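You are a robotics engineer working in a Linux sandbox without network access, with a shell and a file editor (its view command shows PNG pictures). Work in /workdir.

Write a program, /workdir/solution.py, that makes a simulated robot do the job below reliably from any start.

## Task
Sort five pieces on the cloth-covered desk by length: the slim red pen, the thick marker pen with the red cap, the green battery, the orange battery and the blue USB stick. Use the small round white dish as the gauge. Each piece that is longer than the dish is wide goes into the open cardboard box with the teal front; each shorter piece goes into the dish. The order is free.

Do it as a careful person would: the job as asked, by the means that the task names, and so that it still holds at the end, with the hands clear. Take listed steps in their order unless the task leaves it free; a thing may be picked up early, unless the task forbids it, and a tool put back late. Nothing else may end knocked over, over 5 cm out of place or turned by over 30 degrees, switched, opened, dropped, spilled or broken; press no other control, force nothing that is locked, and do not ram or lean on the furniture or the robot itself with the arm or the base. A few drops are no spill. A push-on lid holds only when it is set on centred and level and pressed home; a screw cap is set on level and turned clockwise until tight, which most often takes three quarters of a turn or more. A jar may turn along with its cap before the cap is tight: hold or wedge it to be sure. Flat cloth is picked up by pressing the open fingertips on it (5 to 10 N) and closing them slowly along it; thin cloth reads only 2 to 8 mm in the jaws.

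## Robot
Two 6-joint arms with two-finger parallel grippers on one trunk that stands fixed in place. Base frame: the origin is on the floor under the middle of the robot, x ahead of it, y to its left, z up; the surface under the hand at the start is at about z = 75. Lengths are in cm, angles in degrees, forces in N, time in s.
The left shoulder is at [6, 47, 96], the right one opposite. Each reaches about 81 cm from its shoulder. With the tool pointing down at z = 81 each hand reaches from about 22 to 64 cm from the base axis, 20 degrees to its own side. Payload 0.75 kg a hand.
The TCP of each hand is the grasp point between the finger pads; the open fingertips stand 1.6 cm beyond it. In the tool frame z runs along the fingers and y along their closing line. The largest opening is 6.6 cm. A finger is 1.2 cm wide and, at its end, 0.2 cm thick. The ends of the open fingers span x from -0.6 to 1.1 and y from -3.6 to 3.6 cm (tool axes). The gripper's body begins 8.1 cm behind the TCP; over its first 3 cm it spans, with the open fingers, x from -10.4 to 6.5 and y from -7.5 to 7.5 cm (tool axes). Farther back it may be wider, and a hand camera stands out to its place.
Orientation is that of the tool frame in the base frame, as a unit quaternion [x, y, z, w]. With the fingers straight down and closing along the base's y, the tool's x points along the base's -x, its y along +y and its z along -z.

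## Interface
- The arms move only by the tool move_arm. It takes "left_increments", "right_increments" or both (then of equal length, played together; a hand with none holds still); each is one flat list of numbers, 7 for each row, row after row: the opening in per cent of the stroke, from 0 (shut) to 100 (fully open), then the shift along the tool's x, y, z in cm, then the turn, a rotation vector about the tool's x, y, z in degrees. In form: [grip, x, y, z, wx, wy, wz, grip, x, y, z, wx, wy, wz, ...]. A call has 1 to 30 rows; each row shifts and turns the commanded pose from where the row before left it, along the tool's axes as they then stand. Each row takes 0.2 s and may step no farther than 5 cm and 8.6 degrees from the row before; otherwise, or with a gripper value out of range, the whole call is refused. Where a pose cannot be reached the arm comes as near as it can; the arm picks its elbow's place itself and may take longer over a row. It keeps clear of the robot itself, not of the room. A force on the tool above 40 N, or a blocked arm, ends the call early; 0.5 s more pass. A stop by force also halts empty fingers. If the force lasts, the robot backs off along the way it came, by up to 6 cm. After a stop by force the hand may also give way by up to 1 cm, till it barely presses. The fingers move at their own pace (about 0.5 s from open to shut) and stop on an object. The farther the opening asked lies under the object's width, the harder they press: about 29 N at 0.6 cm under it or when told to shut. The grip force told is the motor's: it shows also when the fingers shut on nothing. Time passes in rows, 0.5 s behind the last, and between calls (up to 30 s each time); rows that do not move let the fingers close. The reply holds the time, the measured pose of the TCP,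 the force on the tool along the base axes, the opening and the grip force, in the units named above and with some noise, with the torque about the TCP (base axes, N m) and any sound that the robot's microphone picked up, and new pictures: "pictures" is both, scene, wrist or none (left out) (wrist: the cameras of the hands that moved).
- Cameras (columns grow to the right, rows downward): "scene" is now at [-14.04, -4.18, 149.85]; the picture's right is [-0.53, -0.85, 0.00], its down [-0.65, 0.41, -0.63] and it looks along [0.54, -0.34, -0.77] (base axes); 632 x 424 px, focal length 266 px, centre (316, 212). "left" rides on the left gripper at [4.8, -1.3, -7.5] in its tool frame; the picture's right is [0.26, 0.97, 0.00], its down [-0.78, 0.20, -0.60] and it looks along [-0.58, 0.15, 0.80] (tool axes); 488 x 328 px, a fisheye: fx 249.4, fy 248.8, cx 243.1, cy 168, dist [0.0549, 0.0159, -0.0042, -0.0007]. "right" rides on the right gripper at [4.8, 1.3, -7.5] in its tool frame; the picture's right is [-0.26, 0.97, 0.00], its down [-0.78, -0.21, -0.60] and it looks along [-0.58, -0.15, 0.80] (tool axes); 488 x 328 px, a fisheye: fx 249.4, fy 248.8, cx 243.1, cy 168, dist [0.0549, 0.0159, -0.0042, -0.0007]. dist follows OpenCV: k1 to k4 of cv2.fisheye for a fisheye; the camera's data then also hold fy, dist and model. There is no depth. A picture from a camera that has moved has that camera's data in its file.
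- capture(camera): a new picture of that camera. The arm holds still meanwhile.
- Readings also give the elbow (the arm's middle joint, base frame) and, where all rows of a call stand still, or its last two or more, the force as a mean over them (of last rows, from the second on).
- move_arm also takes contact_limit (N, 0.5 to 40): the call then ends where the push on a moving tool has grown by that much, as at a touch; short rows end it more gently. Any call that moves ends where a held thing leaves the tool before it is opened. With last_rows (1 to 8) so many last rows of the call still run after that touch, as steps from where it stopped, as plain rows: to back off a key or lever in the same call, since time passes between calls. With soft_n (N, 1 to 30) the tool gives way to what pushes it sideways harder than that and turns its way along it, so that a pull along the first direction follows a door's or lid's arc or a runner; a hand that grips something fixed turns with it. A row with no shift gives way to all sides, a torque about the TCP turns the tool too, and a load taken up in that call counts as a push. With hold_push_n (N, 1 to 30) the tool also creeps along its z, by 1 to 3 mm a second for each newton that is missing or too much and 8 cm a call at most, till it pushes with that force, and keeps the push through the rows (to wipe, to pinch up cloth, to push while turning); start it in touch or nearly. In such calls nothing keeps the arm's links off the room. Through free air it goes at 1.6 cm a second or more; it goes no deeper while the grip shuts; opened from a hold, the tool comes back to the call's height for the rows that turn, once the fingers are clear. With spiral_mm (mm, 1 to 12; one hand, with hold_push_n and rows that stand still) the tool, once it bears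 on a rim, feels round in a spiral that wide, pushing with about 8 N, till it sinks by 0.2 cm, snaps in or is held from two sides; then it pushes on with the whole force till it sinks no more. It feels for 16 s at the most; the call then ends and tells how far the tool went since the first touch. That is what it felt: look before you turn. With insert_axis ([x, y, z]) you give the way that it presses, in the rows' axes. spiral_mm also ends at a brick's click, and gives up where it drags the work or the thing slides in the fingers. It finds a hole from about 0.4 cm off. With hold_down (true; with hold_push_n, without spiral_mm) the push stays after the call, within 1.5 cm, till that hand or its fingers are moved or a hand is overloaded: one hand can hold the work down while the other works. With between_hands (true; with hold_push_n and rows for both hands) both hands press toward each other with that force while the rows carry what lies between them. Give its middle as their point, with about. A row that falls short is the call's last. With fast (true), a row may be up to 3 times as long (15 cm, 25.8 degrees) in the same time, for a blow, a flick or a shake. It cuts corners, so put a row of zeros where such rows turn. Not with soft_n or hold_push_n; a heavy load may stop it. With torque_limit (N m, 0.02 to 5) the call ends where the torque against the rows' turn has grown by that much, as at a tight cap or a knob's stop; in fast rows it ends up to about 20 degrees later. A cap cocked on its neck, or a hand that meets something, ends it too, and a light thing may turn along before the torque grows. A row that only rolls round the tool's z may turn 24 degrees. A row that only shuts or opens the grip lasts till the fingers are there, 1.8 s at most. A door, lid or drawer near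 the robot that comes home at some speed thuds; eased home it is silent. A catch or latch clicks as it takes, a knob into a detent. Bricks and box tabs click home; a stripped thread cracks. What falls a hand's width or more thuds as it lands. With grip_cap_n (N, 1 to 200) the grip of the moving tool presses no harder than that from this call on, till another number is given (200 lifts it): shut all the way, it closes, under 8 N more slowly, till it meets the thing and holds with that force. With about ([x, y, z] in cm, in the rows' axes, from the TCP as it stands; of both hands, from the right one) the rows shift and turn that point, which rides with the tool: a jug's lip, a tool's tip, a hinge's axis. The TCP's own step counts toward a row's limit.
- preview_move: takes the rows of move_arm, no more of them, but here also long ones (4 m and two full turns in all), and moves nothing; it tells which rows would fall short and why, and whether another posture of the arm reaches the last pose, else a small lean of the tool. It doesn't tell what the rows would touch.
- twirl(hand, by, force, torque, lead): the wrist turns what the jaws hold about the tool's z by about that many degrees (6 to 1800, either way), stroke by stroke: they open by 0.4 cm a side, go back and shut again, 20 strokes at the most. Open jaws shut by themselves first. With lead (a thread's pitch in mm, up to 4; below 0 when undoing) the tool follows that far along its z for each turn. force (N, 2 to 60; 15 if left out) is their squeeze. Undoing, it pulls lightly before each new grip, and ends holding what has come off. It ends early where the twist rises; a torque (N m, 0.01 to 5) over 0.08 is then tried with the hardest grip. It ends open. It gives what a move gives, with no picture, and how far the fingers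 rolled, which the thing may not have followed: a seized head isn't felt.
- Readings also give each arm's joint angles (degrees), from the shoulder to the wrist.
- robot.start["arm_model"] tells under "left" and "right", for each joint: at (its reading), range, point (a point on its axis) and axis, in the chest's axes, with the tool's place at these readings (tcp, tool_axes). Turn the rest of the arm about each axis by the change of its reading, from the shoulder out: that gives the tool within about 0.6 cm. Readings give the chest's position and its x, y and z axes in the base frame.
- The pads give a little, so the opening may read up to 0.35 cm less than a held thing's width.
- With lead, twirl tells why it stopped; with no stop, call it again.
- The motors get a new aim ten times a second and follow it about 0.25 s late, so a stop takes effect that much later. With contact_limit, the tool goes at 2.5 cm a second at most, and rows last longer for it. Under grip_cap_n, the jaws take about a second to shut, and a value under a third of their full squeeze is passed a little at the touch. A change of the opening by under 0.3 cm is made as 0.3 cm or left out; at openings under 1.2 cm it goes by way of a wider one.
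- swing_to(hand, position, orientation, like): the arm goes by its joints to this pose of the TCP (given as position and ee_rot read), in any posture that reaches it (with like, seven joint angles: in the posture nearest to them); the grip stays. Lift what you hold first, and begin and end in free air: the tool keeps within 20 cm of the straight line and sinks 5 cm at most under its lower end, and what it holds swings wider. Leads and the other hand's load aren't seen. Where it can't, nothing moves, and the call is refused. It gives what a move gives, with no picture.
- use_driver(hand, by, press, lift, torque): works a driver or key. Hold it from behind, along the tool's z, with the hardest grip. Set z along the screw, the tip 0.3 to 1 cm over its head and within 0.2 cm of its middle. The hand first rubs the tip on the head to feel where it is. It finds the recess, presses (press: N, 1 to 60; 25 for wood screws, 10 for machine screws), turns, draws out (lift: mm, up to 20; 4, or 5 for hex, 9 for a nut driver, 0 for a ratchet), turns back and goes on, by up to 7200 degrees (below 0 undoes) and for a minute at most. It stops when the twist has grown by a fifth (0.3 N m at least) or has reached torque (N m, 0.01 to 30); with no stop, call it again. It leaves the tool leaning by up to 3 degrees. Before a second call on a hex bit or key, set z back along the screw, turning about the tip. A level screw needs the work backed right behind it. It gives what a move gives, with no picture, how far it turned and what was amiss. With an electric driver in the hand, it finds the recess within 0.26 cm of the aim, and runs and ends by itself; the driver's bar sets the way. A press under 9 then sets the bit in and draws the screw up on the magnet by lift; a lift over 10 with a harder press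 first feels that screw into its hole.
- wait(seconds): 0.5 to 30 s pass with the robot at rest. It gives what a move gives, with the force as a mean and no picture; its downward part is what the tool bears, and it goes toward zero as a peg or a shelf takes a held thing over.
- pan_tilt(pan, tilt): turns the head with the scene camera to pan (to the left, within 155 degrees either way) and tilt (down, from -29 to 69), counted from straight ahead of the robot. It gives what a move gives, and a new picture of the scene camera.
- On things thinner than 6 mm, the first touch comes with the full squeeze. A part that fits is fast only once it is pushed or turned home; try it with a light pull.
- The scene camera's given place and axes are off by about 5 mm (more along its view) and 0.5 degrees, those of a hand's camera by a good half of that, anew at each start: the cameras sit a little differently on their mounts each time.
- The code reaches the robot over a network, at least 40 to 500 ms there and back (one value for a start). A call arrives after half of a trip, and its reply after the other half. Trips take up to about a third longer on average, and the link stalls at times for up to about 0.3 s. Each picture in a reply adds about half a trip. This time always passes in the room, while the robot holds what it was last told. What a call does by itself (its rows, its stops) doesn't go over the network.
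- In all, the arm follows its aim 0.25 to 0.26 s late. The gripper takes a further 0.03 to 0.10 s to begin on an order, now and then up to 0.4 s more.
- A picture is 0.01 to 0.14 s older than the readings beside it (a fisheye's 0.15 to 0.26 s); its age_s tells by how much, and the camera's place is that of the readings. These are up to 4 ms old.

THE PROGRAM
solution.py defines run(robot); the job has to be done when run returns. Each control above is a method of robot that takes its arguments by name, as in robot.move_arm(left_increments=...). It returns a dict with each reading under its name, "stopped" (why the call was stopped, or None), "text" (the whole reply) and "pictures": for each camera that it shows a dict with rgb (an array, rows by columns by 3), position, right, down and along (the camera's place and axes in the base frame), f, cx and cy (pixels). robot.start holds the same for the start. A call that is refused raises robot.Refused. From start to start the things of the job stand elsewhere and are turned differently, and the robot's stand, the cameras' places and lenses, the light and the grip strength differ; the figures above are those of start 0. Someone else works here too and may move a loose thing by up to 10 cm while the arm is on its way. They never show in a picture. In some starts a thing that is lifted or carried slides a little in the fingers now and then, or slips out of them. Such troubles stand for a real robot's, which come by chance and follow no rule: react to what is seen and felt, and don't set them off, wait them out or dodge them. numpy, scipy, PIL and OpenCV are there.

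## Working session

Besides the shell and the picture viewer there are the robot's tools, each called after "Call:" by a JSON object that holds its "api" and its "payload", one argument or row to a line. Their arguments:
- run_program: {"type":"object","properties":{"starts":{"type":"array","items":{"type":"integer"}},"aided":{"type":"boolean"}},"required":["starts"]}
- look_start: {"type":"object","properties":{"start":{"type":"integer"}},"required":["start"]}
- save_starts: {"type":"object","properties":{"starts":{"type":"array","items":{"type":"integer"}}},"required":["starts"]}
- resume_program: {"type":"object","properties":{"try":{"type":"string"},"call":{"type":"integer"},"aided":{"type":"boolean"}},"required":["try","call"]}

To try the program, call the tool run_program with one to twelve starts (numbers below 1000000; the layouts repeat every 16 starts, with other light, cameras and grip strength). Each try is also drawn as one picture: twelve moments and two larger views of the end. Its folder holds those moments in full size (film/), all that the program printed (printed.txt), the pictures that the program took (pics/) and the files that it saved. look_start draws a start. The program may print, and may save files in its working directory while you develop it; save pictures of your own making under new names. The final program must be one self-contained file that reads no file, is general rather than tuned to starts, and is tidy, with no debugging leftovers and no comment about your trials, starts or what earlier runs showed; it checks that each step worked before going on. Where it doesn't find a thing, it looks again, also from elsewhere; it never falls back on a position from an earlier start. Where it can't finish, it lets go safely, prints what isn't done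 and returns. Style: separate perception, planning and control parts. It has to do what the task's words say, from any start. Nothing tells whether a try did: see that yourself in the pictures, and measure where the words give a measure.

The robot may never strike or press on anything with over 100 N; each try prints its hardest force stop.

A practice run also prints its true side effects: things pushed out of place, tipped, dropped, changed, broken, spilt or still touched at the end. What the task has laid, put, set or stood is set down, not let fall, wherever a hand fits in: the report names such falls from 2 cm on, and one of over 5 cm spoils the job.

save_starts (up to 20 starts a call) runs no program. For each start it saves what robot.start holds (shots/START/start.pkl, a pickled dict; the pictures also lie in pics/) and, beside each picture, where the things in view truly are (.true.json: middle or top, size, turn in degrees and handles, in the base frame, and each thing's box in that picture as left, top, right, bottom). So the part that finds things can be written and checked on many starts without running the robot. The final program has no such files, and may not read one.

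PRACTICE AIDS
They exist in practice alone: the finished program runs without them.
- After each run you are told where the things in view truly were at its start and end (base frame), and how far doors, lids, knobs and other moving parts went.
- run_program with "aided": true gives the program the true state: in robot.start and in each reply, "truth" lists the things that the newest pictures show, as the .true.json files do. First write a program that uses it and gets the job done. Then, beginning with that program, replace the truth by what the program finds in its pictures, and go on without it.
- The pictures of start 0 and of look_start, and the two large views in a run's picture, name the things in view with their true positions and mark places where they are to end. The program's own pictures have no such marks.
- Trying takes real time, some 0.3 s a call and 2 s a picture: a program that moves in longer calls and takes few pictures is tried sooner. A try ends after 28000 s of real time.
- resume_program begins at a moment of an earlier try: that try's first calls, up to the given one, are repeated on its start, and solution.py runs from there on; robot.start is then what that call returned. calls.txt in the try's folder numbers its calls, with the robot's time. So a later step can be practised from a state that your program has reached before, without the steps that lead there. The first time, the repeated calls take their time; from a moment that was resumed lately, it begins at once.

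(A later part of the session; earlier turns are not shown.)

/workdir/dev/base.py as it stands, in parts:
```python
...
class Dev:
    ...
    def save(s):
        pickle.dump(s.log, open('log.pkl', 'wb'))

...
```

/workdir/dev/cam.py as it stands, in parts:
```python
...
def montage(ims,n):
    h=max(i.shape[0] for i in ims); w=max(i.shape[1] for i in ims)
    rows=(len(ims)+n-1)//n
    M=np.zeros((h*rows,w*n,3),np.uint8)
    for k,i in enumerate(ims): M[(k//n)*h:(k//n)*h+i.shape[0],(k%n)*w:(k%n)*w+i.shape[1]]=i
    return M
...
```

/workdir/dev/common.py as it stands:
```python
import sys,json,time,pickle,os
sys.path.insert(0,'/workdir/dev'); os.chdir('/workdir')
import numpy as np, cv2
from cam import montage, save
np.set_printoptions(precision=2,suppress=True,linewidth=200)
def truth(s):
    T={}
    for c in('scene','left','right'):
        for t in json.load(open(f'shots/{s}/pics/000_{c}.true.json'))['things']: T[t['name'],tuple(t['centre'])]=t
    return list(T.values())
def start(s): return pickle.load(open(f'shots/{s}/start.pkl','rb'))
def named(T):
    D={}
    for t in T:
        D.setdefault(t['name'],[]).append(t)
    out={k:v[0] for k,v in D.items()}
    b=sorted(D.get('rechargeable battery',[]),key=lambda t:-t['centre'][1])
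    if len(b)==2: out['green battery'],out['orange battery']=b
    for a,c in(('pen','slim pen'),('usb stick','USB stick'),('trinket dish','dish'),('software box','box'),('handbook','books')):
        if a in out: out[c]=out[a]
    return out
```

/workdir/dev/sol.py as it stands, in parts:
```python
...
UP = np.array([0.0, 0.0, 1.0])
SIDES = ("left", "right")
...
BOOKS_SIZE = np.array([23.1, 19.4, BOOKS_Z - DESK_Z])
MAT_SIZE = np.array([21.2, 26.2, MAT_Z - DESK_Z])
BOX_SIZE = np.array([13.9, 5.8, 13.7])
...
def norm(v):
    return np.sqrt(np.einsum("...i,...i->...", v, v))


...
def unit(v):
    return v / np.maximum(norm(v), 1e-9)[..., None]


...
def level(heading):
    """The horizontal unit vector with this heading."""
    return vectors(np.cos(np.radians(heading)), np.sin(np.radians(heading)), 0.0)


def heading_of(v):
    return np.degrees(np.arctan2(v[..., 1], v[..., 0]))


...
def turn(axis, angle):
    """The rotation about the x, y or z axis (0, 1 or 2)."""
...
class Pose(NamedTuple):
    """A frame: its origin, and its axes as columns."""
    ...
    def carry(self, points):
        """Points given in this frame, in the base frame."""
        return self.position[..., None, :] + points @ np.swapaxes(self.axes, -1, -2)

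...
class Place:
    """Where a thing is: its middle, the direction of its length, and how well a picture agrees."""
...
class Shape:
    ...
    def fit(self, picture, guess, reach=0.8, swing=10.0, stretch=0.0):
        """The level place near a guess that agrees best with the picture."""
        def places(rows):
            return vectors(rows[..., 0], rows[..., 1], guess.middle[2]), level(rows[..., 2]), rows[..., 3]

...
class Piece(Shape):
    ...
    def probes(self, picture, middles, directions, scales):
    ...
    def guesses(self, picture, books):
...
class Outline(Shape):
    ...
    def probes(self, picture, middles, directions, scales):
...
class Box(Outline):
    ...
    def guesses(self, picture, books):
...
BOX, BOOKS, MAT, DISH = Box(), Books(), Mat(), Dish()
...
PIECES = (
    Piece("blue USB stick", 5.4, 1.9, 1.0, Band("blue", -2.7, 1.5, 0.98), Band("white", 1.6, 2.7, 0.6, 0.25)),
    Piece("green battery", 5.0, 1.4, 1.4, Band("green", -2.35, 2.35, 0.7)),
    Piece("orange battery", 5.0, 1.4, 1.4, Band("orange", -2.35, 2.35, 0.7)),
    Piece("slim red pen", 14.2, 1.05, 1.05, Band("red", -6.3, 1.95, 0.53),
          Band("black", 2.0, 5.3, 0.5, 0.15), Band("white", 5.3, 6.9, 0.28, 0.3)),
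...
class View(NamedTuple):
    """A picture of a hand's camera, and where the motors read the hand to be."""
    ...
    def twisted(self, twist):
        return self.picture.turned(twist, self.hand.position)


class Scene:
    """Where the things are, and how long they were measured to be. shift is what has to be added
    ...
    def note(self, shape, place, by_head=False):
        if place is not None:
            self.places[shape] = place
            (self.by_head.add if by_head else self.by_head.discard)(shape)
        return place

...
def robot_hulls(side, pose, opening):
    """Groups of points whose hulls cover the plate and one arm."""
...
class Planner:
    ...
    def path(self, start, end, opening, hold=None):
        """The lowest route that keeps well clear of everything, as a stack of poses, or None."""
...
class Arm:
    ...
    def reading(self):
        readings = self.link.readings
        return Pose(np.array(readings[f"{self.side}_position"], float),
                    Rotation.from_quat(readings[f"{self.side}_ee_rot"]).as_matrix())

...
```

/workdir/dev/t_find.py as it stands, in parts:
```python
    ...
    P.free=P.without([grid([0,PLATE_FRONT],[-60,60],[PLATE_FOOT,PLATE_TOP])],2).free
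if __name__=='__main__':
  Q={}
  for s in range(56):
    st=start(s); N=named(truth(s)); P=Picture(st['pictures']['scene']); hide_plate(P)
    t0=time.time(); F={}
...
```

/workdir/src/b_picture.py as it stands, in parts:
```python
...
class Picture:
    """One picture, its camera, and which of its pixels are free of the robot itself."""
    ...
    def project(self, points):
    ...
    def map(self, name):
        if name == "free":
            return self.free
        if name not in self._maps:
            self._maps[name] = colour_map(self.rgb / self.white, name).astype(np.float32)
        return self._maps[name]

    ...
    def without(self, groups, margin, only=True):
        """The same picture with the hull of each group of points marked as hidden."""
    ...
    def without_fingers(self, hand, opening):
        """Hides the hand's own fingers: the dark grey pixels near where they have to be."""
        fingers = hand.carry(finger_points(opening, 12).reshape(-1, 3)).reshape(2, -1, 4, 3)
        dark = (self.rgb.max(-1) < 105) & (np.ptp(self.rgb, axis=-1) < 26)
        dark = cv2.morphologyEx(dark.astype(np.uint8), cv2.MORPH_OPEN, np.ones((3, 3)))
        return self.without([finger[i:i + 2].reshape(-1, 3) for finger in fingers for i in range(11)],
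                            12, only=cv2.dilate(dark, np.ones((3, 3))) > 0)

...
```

View /workdir/runs/007_start12/film.png

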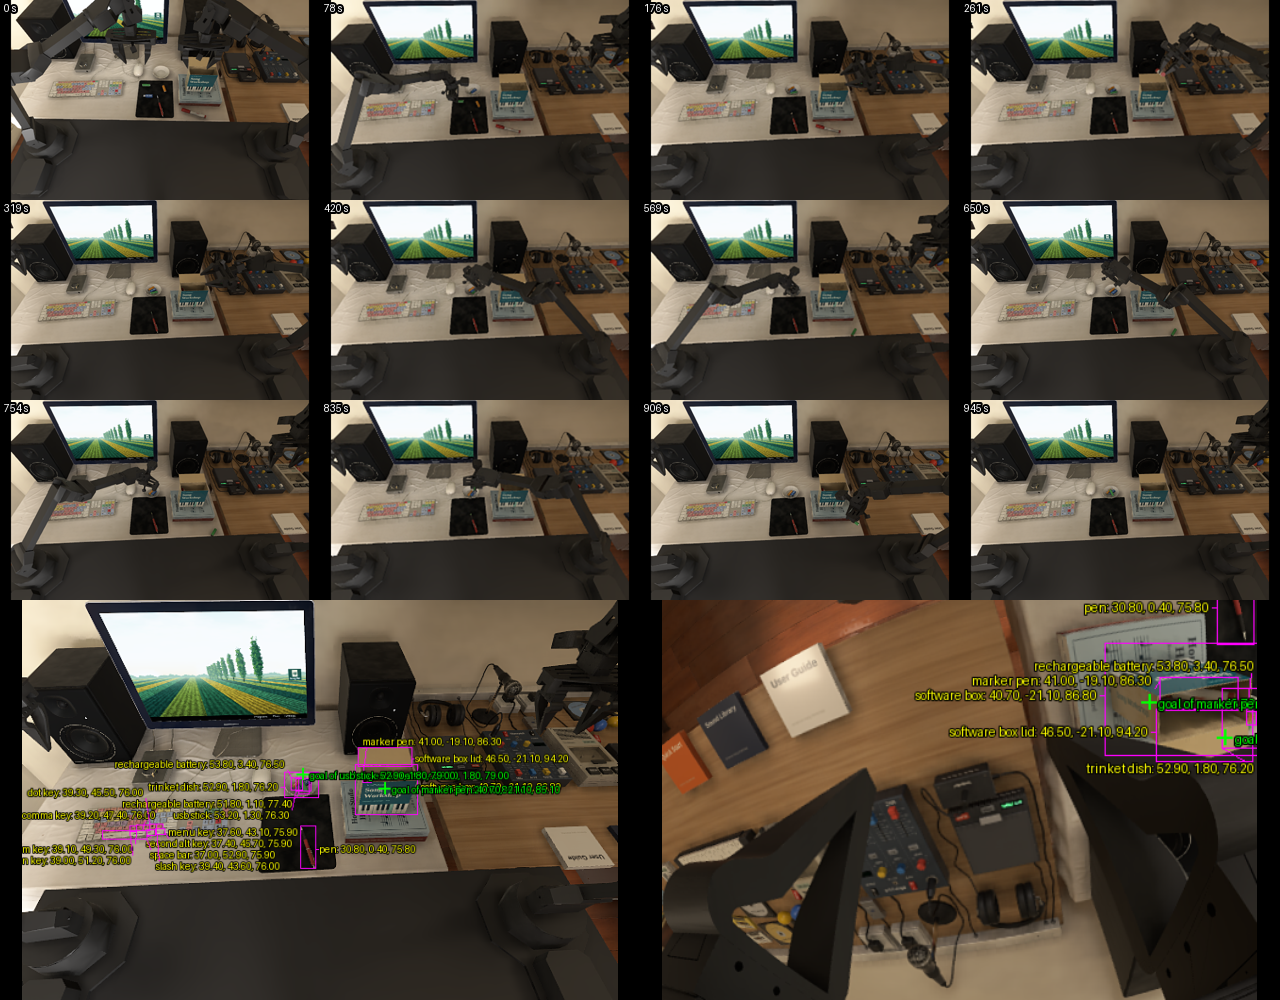

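```bash
cd /workdir; cat > dev/logv.py <<'E'
from t_find import *
import glob
SH={s.name:s for s in (BOX,BOOKS,MAT,DISH,*PIECES)}
def load(run):
    d=glob.glob('runs/%s*'%run)[0]; return pickle.load(open(d+'/log.pkl','rb'))
def data(L,i):
    """first picture of call number i (1-based, as in trace)"""
    name,k,r,st=L[i-1]; c,d=list(r['pictures'].items())[0]
    return c,dict(d,rgb=cv2.imdecode(d['rgb'],1))
def readings(L,i):
    R={}
    for e in L[:i]: R.update(e[2])
    return R
def hand(R,s): return Pose(np.array(R[s+'_position']),Rotation.from_quat(R[s+'_ee_rot']).as_matrix())
def scene_at(L,i):
    sc=Scene(); st=L[min(i,len(L))-1][3]; sc.shift=st['shift']
    for n,(m,d,q) in st['places'].items(): sc.note(SH[n],Place(m,d,1.,q),True)
    return sc
def pic(L,i):
    c,d=data(L,i); st=L[i-1][3]; R=readings(L,i)
    if c=='scene':
        return c,Picture(d,st['shift']).without([h for s in SIDES for h in robot_hulls(s,hand(R,s),R[s+'_width'])],2)
    return c,View(Picture(d).without_fingers(hand(R,c),R[c+'_width']),hand(R,c)).twisted(st['twist'][c])
def outline(sh,p):
    fr=Pose(p.middle,turn(2,heading_of(p.direction)))
    if sh is DISH: return p.middle+5.4*level(np.arange(0,361,15.))
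    if isinstance(sh,Piece):
        a=unit(np.cross(p.direction,UP+1e-3))*sh.width/2; b=p.direction*sh.length/2
        K=p.middle+np.array([a+b,b*1.05,b-a,-a-b,a-b,a+b])
    else: K=fr.carry(np.array([(1,1,0),(1,-1,0),(-1,-1,0),(-1,1,0),(1,1,0)])*{'box':BOX_SIZE,'rim':BOX_SIZE,'books':BOOKS_SIZE,'mat':MAT_SIZE}[sh.name]/2)
    return np.concatenate([np.linspace(a,b,8) for a,b in zip(K,K[1:])])
def render(P,c,places,label='',zoom=None):
    im=np.clip(P.rgb*1.15*(0.75+0.25*P.free[...,None])+(1-P.free[...,None])*[25,0,25],0,255).astype(np.uint8); o=np.zeros(2); k=1
    if c=='scene':
        ctr=P.project(places[MAT].middle+[5,-8,3]) if MAT in places else np.array([316,212]); k=2
        o=np.clip(np.rint(ctr-[122,82]),0,[632-244,424-164]).astype(int); im=cv2.resize(im[o[1]:o[1]+164,o[0]:o[0]+244],None,fx=2,fy=2,interpolation=cv2.INTER_CUBIC)
    im=np.ascontiguousarray(im)
    for sh,p in places.items():
        if p is not None: cv2.polylines(im,[np.int32(np.clip((P.project(outline(sh,p))-o+.5)*k-.5,-2000,2000)*16)],False,(255,255,0),1,cv2.LINE_AA,4)
    cv2.putText(im,label,(4,16),0,.55,(0,255,255),2); return im
if __name__=='__main__':
    L=load(sys.argv[1]); ims=[]
    for i in map(int,sys.argv[2:]):
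        while not L[i-1][2].get('pictures'): i-=1
        c,P=pic(L,i); ims.append(render(P,c,scene_at(L,i+1).places,'%d %s'%(i,c)))
    save('v/m.png',montage(ims,3))
E
python3 dev/logv.py 007 31 41 78 115 116 120 121 123 124; grep -n "review" -A3 runs/007_start12/trace.txt | head -8 | cut -c1-200
```

```text
123:>> 203 review
124-   203 path -> path25/116
125->> 205 sort blue USB stick
126->> 206 approach left blue USB stick
--
259:>> 487 review
260-   487 path -> path25/116
261->> 489 sort green battery
```

View /workdir/v/m.png

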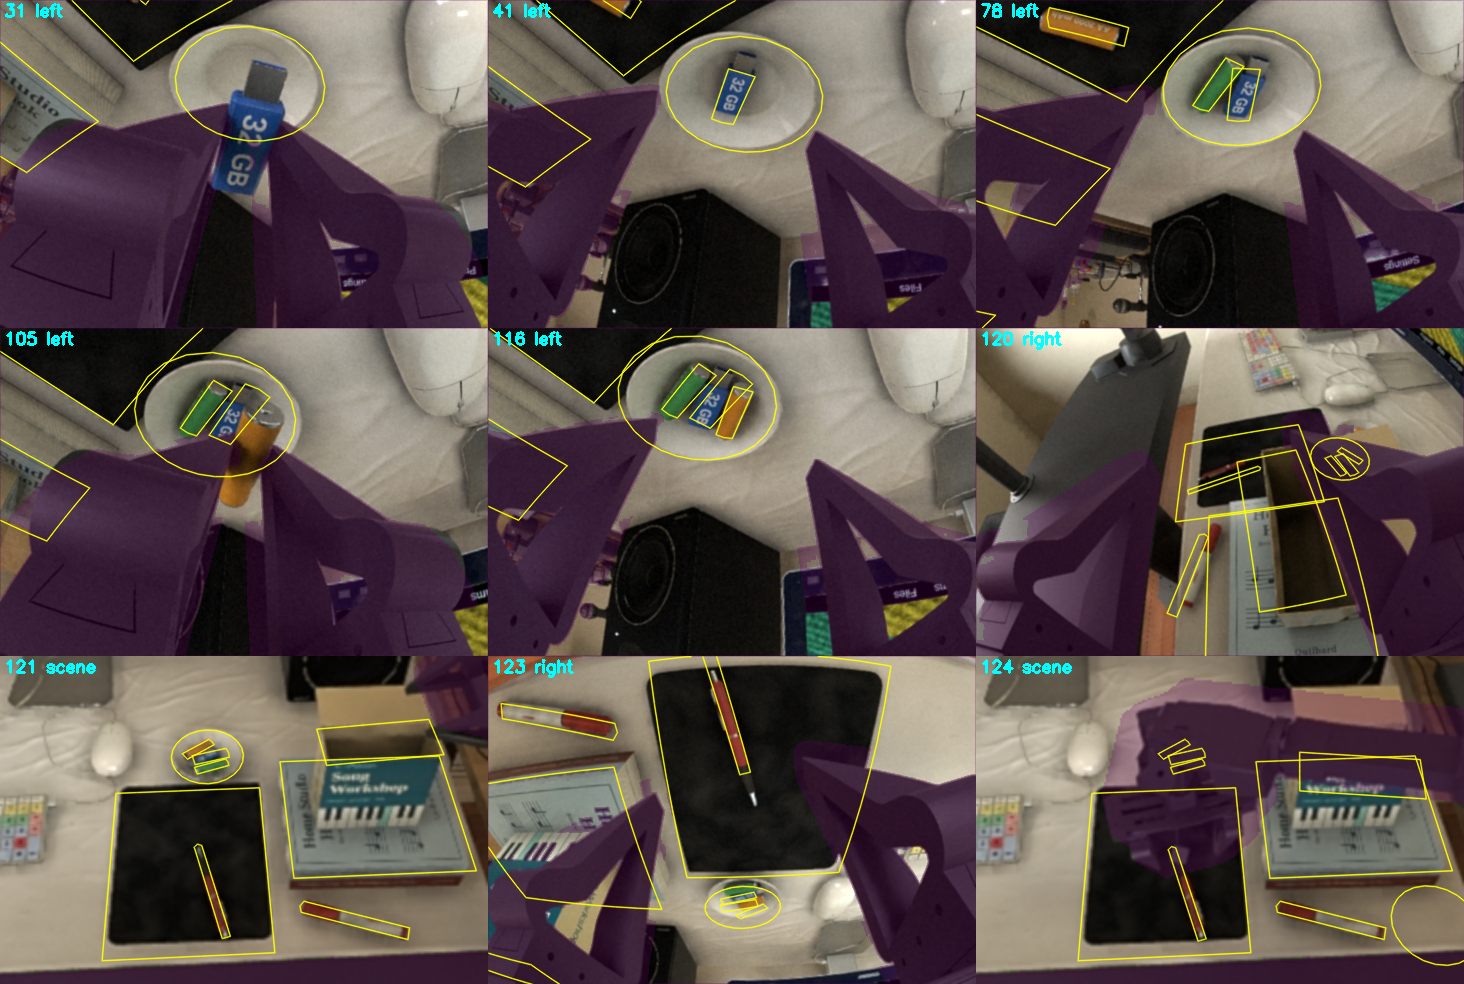

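```bash
cd /workdir; python3 - <<'E'
import sys; sys.path.insert(0,'/workdir/dev')
from logv import *
L=load('007'); c,P=pic(L,123); sc=scene_at(L,122); pen=PIECES[3]
print(sc.places[MAT], scene_at(L,4).places[MAT], P.white)
for g in pen.guesses(P,sc.places[BOOKS])+[sc.places[pen]]:
    if norm(g.middle-[30,0,76])>8: continue
    f=pen.fit(P,g); a,s,w=pen.probes(P,f.middle[None],f.direction[None],np.ones(1))
    print(g.middle,f.middle,f.direction,'%.2f'%f.quality,[(round(float((a*s)[0,k:k+20].sum()/max(s[0,k:k+20].sum(),.1)),2),round(float(s[0,k:k+20].mean()),2)) for k in(0,20,40)])
ims=[]
for i in(123,6,31):
    c,P=pic(L,i); m=lambda n:P.map(n)[...,None]
    ims.append((m('red')*[255,0,0]+m('white')*[0,140,0]+m('black')*[0,0,160]).clip(0,255).astype(np.uint8))
save('v/m.png',montage(ims,3))
E
```

```text
Place(middle=array([35.76,  3.62, 75.3 ]), direction=array([0., 1., 0.]), scale=1.0, quality=0.7015419733574981) Place(middle=array([33.89,  3.65, 75.3 ]), direction=array([0., 1., 0.]), scale=1.0, quality=0.7015419733574981) [159.92 151.09 132.82]
[26.51 -0.93 75.82] [26.57 -0.83 75.82] [-0.97 -0.24  0.  ] 0.91 [(0.97, 1.0), (0.03, 0.5), (0.0, 0.0)]
[30.71  0.19 75.82] [30.59  0.12 75.82] [0.96 0.27 0.  ] 0.82 [(0.9, 1.0), (0.66, 1.0), (0.79, 1.0)]
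[31.64  0.6  75.83] [30.58  0.12 75.83] [0.96 0.27 0.  ] 0.83 [(0.9, 1.0), (0.67, 1.0), (0.79, 1.0)]
```

View /workdir/v/m.png

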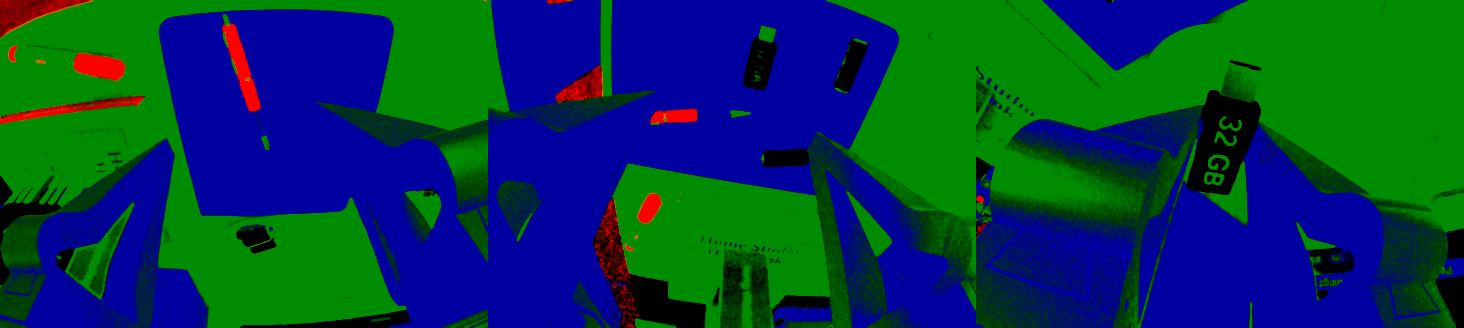

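```bash
cd /workdir; wc -l src/*.py dev/*.py; cat dev/build.sh; cat dev/hook.py; cat src/a_head.py
```

```text
   171 src/a_head.py
   136 src/b_picture.py
   272 src/c_shapes.py
   128 src/d_scene.py
   142 src/e_model.py
   274 src/f_plan.py
   136 src/g_control.py
   314 src/h_job.py
    94 dev/base.py
    34 dev/cam.py
    21 dev/common.py
    47 dev/fitfinger.py
    43 dev/hook.py
    46 dev/logv.py
   172 dev/old_b_picture.py
  1573 dev/sol.py
    31 dev/t_find.py
    24 dev/t_plan.py
    24 dev/t_twist.py
    13 dev/t_view.py
    65 dev/truepose.py
  3760 total
cd /workdir
cat src/[a-z]_*.py > dev/sol.py
if [ "$1" = final ]; then cp dev/sol.py solution.py; else cat dev/sol.py dev/hook.py > solution.py; fi


# ---- development hook ----
import pickle as _pk, time as _t, traceback as _tb
_LOG=[]; _F=open('trace.txt','w'); np.set_printoptions(precision=2,suppress=True,linewidth=220)
def _p(*a): print(*a,file=_F,flush=True)
def _short(v):
    if isinstance(v,Place): return 'P(%s d%s q%.2f)'%(v.middle,v.direction,v.quality)
    if isinstance(v,Move): return 'M(%s o%.1f c%.1f n%s)'%(v.pose.position,v.opening,v.cost,v.numbers)
    if isinstance(v,Shape): return v.name
    if isinstance(v,Arm): return v.side
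    if isinstance(v,Pose): return str(v.position) if v.position.ndim==1 else 'path%d/%.0f'%(len(v.position),v.position[:,2].max())
    if isinstance(v,(View,Picture)): return ''
    if isinstance(v,(tuple,list)): return '('+','.join(map(_short,v))+')'
    if isinstance(v,dict): return str({_short(k):_short(x) for k,x in v.items()})
    if isinstance(v,float): return '%.2f'%v
    return str(v)
def _wrap(c,n,args=1,enter=False):
    f=getattr(c,n)
    def g(self,*a,**k):
        if enter: _p('>>',len(_LOG),n,*map(_short,a[:args]))
        r=f(self,*a,**k)
        if not enter: _p('  ',len(_LOG),n,*map(_short,a[:args]),'->',_short(r))
        return r
    setattr(c,n,g)
for _n in('sort','recover','search','review','approach','pick','put_in_dish','put_in_box','put_on_mat','let_go','sight_box'): _wrap(Job,_n,0 if _n=='review' else 2,True)
_wrap(Job,'look_into_box',0); _wrap(Job,'sight_box',0); _wrap(Registration,'add',2); _wrap(Piece,'fit_in_hand',0); _wrap(Arm,'touch_down',0); _wrap(Planner,'path',0); _wrap(Job,'approach',0); _wrap(Job,'let_go',4)
_call=Link.call; _JOB=[]
def _c(self,name,**k):
    r=_call(self,name,**k); J=_JOB[0]
    st=dict(places={s.name:(p.middle,p.direction,p.quality) for s,p in J.scene.places.items()},shift=J.scene.shift,twist={s:a.twist for s,a in J.arms.items()},aim={s:tuple(a.aim) for s,a in J.arms.items()})
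    q=dict(r)
    if q.get('pictures'): q['pictures']={c:dict(d,rgb=cv2.imencode('.png',d['rgb'])[1]) for c,d in q['pictures'].items()}
    _LOG.append((name,k,q,st))
    if r.get('stopped') or 'heard' in r.get('text',''): _p('!!',len(_LOG),r.get('stopped'),[l for l in r['text'].split('\n') if 'heard' in l])
    return r
Link.call=_c
def run(robot):
    J=Job(robot); _JOB.append(J); t=_t.process_time()
    try: J.run()
    except Exception: print(_tb.format_exc()[-900:])
    _p('cpu',_t.process_time()-t,'calls',len(_LOG),'shift',J.scene.shift)
    _pk.dump(_LOG,open('log.pkl','wb'))
"""Sort five pieces on a desk by length, with a round dish as the gauge.

Pieces that are shorter than the dish is wide are laid into the dish; longer ones are turned
upright and lowered into the open box. The program has four parts: perception (pictures to
poses), planning (poses to hand poses and paths), control (paths to calls of the robot) and
the job, which ties them together and checks every step. Lengths are in cm, angles in degrees.
"""
import copy
import itertools
from dataclasses import dataclass, replace
from typing import NamedTuple

import cv2
import numpy as np
from scipy.optimize import least_squares
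from scipy.spatial.transform import Rotation

UP = np.array([0.0, 0.0, 1.0])
SIDES = ("left", "right")

# The sizes of the things. Where they are is found anew at every start.
DESK_Z, MAT_Z, BOOKS_Z = 75.0, 75.3, 80.0
BOOKS_SIZE = np.array([23.1, 19.4, BOOKS_Z - DESK_Z])
MAT_SIZE = np.array([21.2, 26.2, MAT_Z - DESK_Z])
BOX_SIZE = np.array([13.9, 5.8, 13.7])
RIM_Z = BOOKS_Z + BOX_SIZE[2]
DISH_HEIGHT, DISH_FLOOR, DISH_FLAT = 2.4, 0.4, 0.55

# The robot's build.
SHOULDERS = {"left": np.array([6.0, 47.0, 96.0]), "right": np.array([6.0, -47.0, 96.0])}
UPPER_ARM, FOREARM, HAND_LENGTH = 30.59, 30.0, 19.97
PLATE_FRONT, PLATE_FOOT, PLATE_TOP = 17.5, 77.5, 83.3
FULL_OPENING = 6.6
TIP = np.array([0.3, 0.0, 1.75])
# Sections of one finger in the tool frame: z, its span in x, and its inner and outer face,
# counted from half the opening.
FINGER_SECTIONS = np.array([(1.75, -0.2, 0.85, 0.0, 0.2), (-3.6, -2.1, 2.0, 0.5, 2.4),
                            (-4.3, -2.3, 2.65, 0.6, 2.6), (-5.5, -2.7, 2.65, 0.7, 2.8),
                            (-7.5, -2.2, 2.2, 0.8, 2.8)])


# ======================================================================================
# Geometry. Most functions also take stacks of their arguments.
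# ======================================================================================

def norm(v):
    return np.sqrt(np.einsum("...i,...i->...", v, v))


def dot(a, b):
    return np.einsum("...i,...i->...", a, b)


def unit(v):
    return v / np.maximum(norm(v), 1e-9)[..., None]


def vectors(x, y, z):
    return np.stack(np.broadcast_arrays(x, y, z), -1).astype(float)


def level(heading):
    """The horizontal unit vector with this heading."""
    return vectors(np.cos(np.radians(heading)), np.sin(np.radians(heading)), 0.0)


def heading_of(v):
    return np.degrees(np.arctan2(v[..., 1], v[..., 0]))


def wrapped(angle, period=360.0):
    return (angle + period / 2) % period - period / 2


def ramp(value, low, high):
    return np.clip((value - low) / (high - low), 0.0, 1.0)


def turn(axis, angle):
    """The rotation about the x, y or z axis (0, 1 or 2)."""
    angle = np.radians(np.asarray(angle, float))
    i, j = (axis + 1) % 3, (axis + 2) % 3
    matrix = np.zeros(angle.shape + (3, 3))
    matrix[..., axis, axis] = 1.0
    matrix[..., i, i] = matrix[..., j, j] = np.cos(angle)
    matrix[..., j, i] = np.sin(angle)
    matrix[..., i, j] = -np.sin(angle)
    return matrix


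def from_rotvec(rotvec):
    return Rotation.from_rotvec(rotvec, degrees=True).as_matrix()


def to_rotvec(matrix):
    return Rotation.from_matrix(matrix).as_rotvec(degrees=True)


def grid(*values):
    """Every combination of the values, one to a row."""
    return np.stack([axis.ravel() for axis in np.meshgrid(*values, indexing="ij")], 1)


class Pose(NamedTuple):
    """A frame: its origin, and its axes as columns."""
    position: np.ndarray
    axes: np.ndarray

    def carry(self, points):
        """Points given in this frame, in the base frame."""
        return self.position[..., None, :] + points @ np.swapaxes(self.axes, -1, -2)

    def shifted(self, by):
        return Pose(self.position + by, self.axes)


@dataclass(frozen=True)
class Place:
    """Where a thing is: its middle, the direction of its length, and how well a picture agrees."""
    middle: np.ndarray
    direction: np.ndarray
    scale: float = 1.0
    quality: float = 0.0

    def local(self, points):
        """The points in the thing's level frame: along it, to its left, and up."""
        return (points - self.middle) @ turn(2, heading_of(self.direction))

    def shifted(self, by):
        return replace(self, middle=self.middle + by)


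def outside(*excesses):
    """The signed distance from a box, given by how far a point exceeds it along each axis."""
    excesses = np.broadcast_arrays(*excesses)
    return (np.sqrt(sum(np.maximum(excess, 0.0) ** 2 for excess in excesses))
            + np.minimum(np.maximum.reduce(excesses), 0.0))


def beside(place, size, points):
    """The signed horizontal distance from the footprint of a rectangular thing."""
    local = place.local(points)
    return outside(np.abs(local[..., 0]) - size[0] / 2, np.abs(local[..., 1]) - size[1] / 2)


def finger_points(opening, steps):
    """Corners of both fingers in the tool frame, as [..., finger, section, corner, xyz]."""
    z = np.linspace(FINGER_SECTIONS[0, 0], FINGER_SECTIONS[-1, 0], steps)
    x0, x1, y0, y1 = (np.interp(-z, -FINGER_SECTIONS[:, 0], column)
                      for column in FINGER_SECTIONS.T[1:])
    half = np.asarray(opening, float)[..., None] / 2
    one = np.stack([vectors(x, y + half, z) for x, y in itertools.product((x0, x1), (y0, y1))], -2)
    return np.stack([one, one * [1, -1, 1]], -4)


def best_of(merit, start, spread, low=-np.inf, high=np.inf, count=120, rounds=8):
    """Maximises merit, a function of a stack of parameter rows, by the cross-entropy method."""
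    random = np.random.default_rng(0)
    best, spread = np.array(start, float), np.array(spread, float)
    mean, scatter = best, np.eye(len(best))
    for _ in range(rounds):
        noise = random.standard_normal((count, len(best))) @ np.linalg.cholesky(scatter).T
        trials = np.clip(np.vstack([best, mean, mean + noise * spread]), low, high)
        values = merit(trials)
        elite = trials[np.argsort(-values)[:count // 8]]
        best = elite[0]
        offsets = (elite - 0.5 * (mean + elite.mean(0))) / np.maximum(spread, 1e-9)
        mean, scatter = elite.mean(0), 0.1 * scatter + offsets.T @ offsets / len(elite)
    return best, float(values.max())
```

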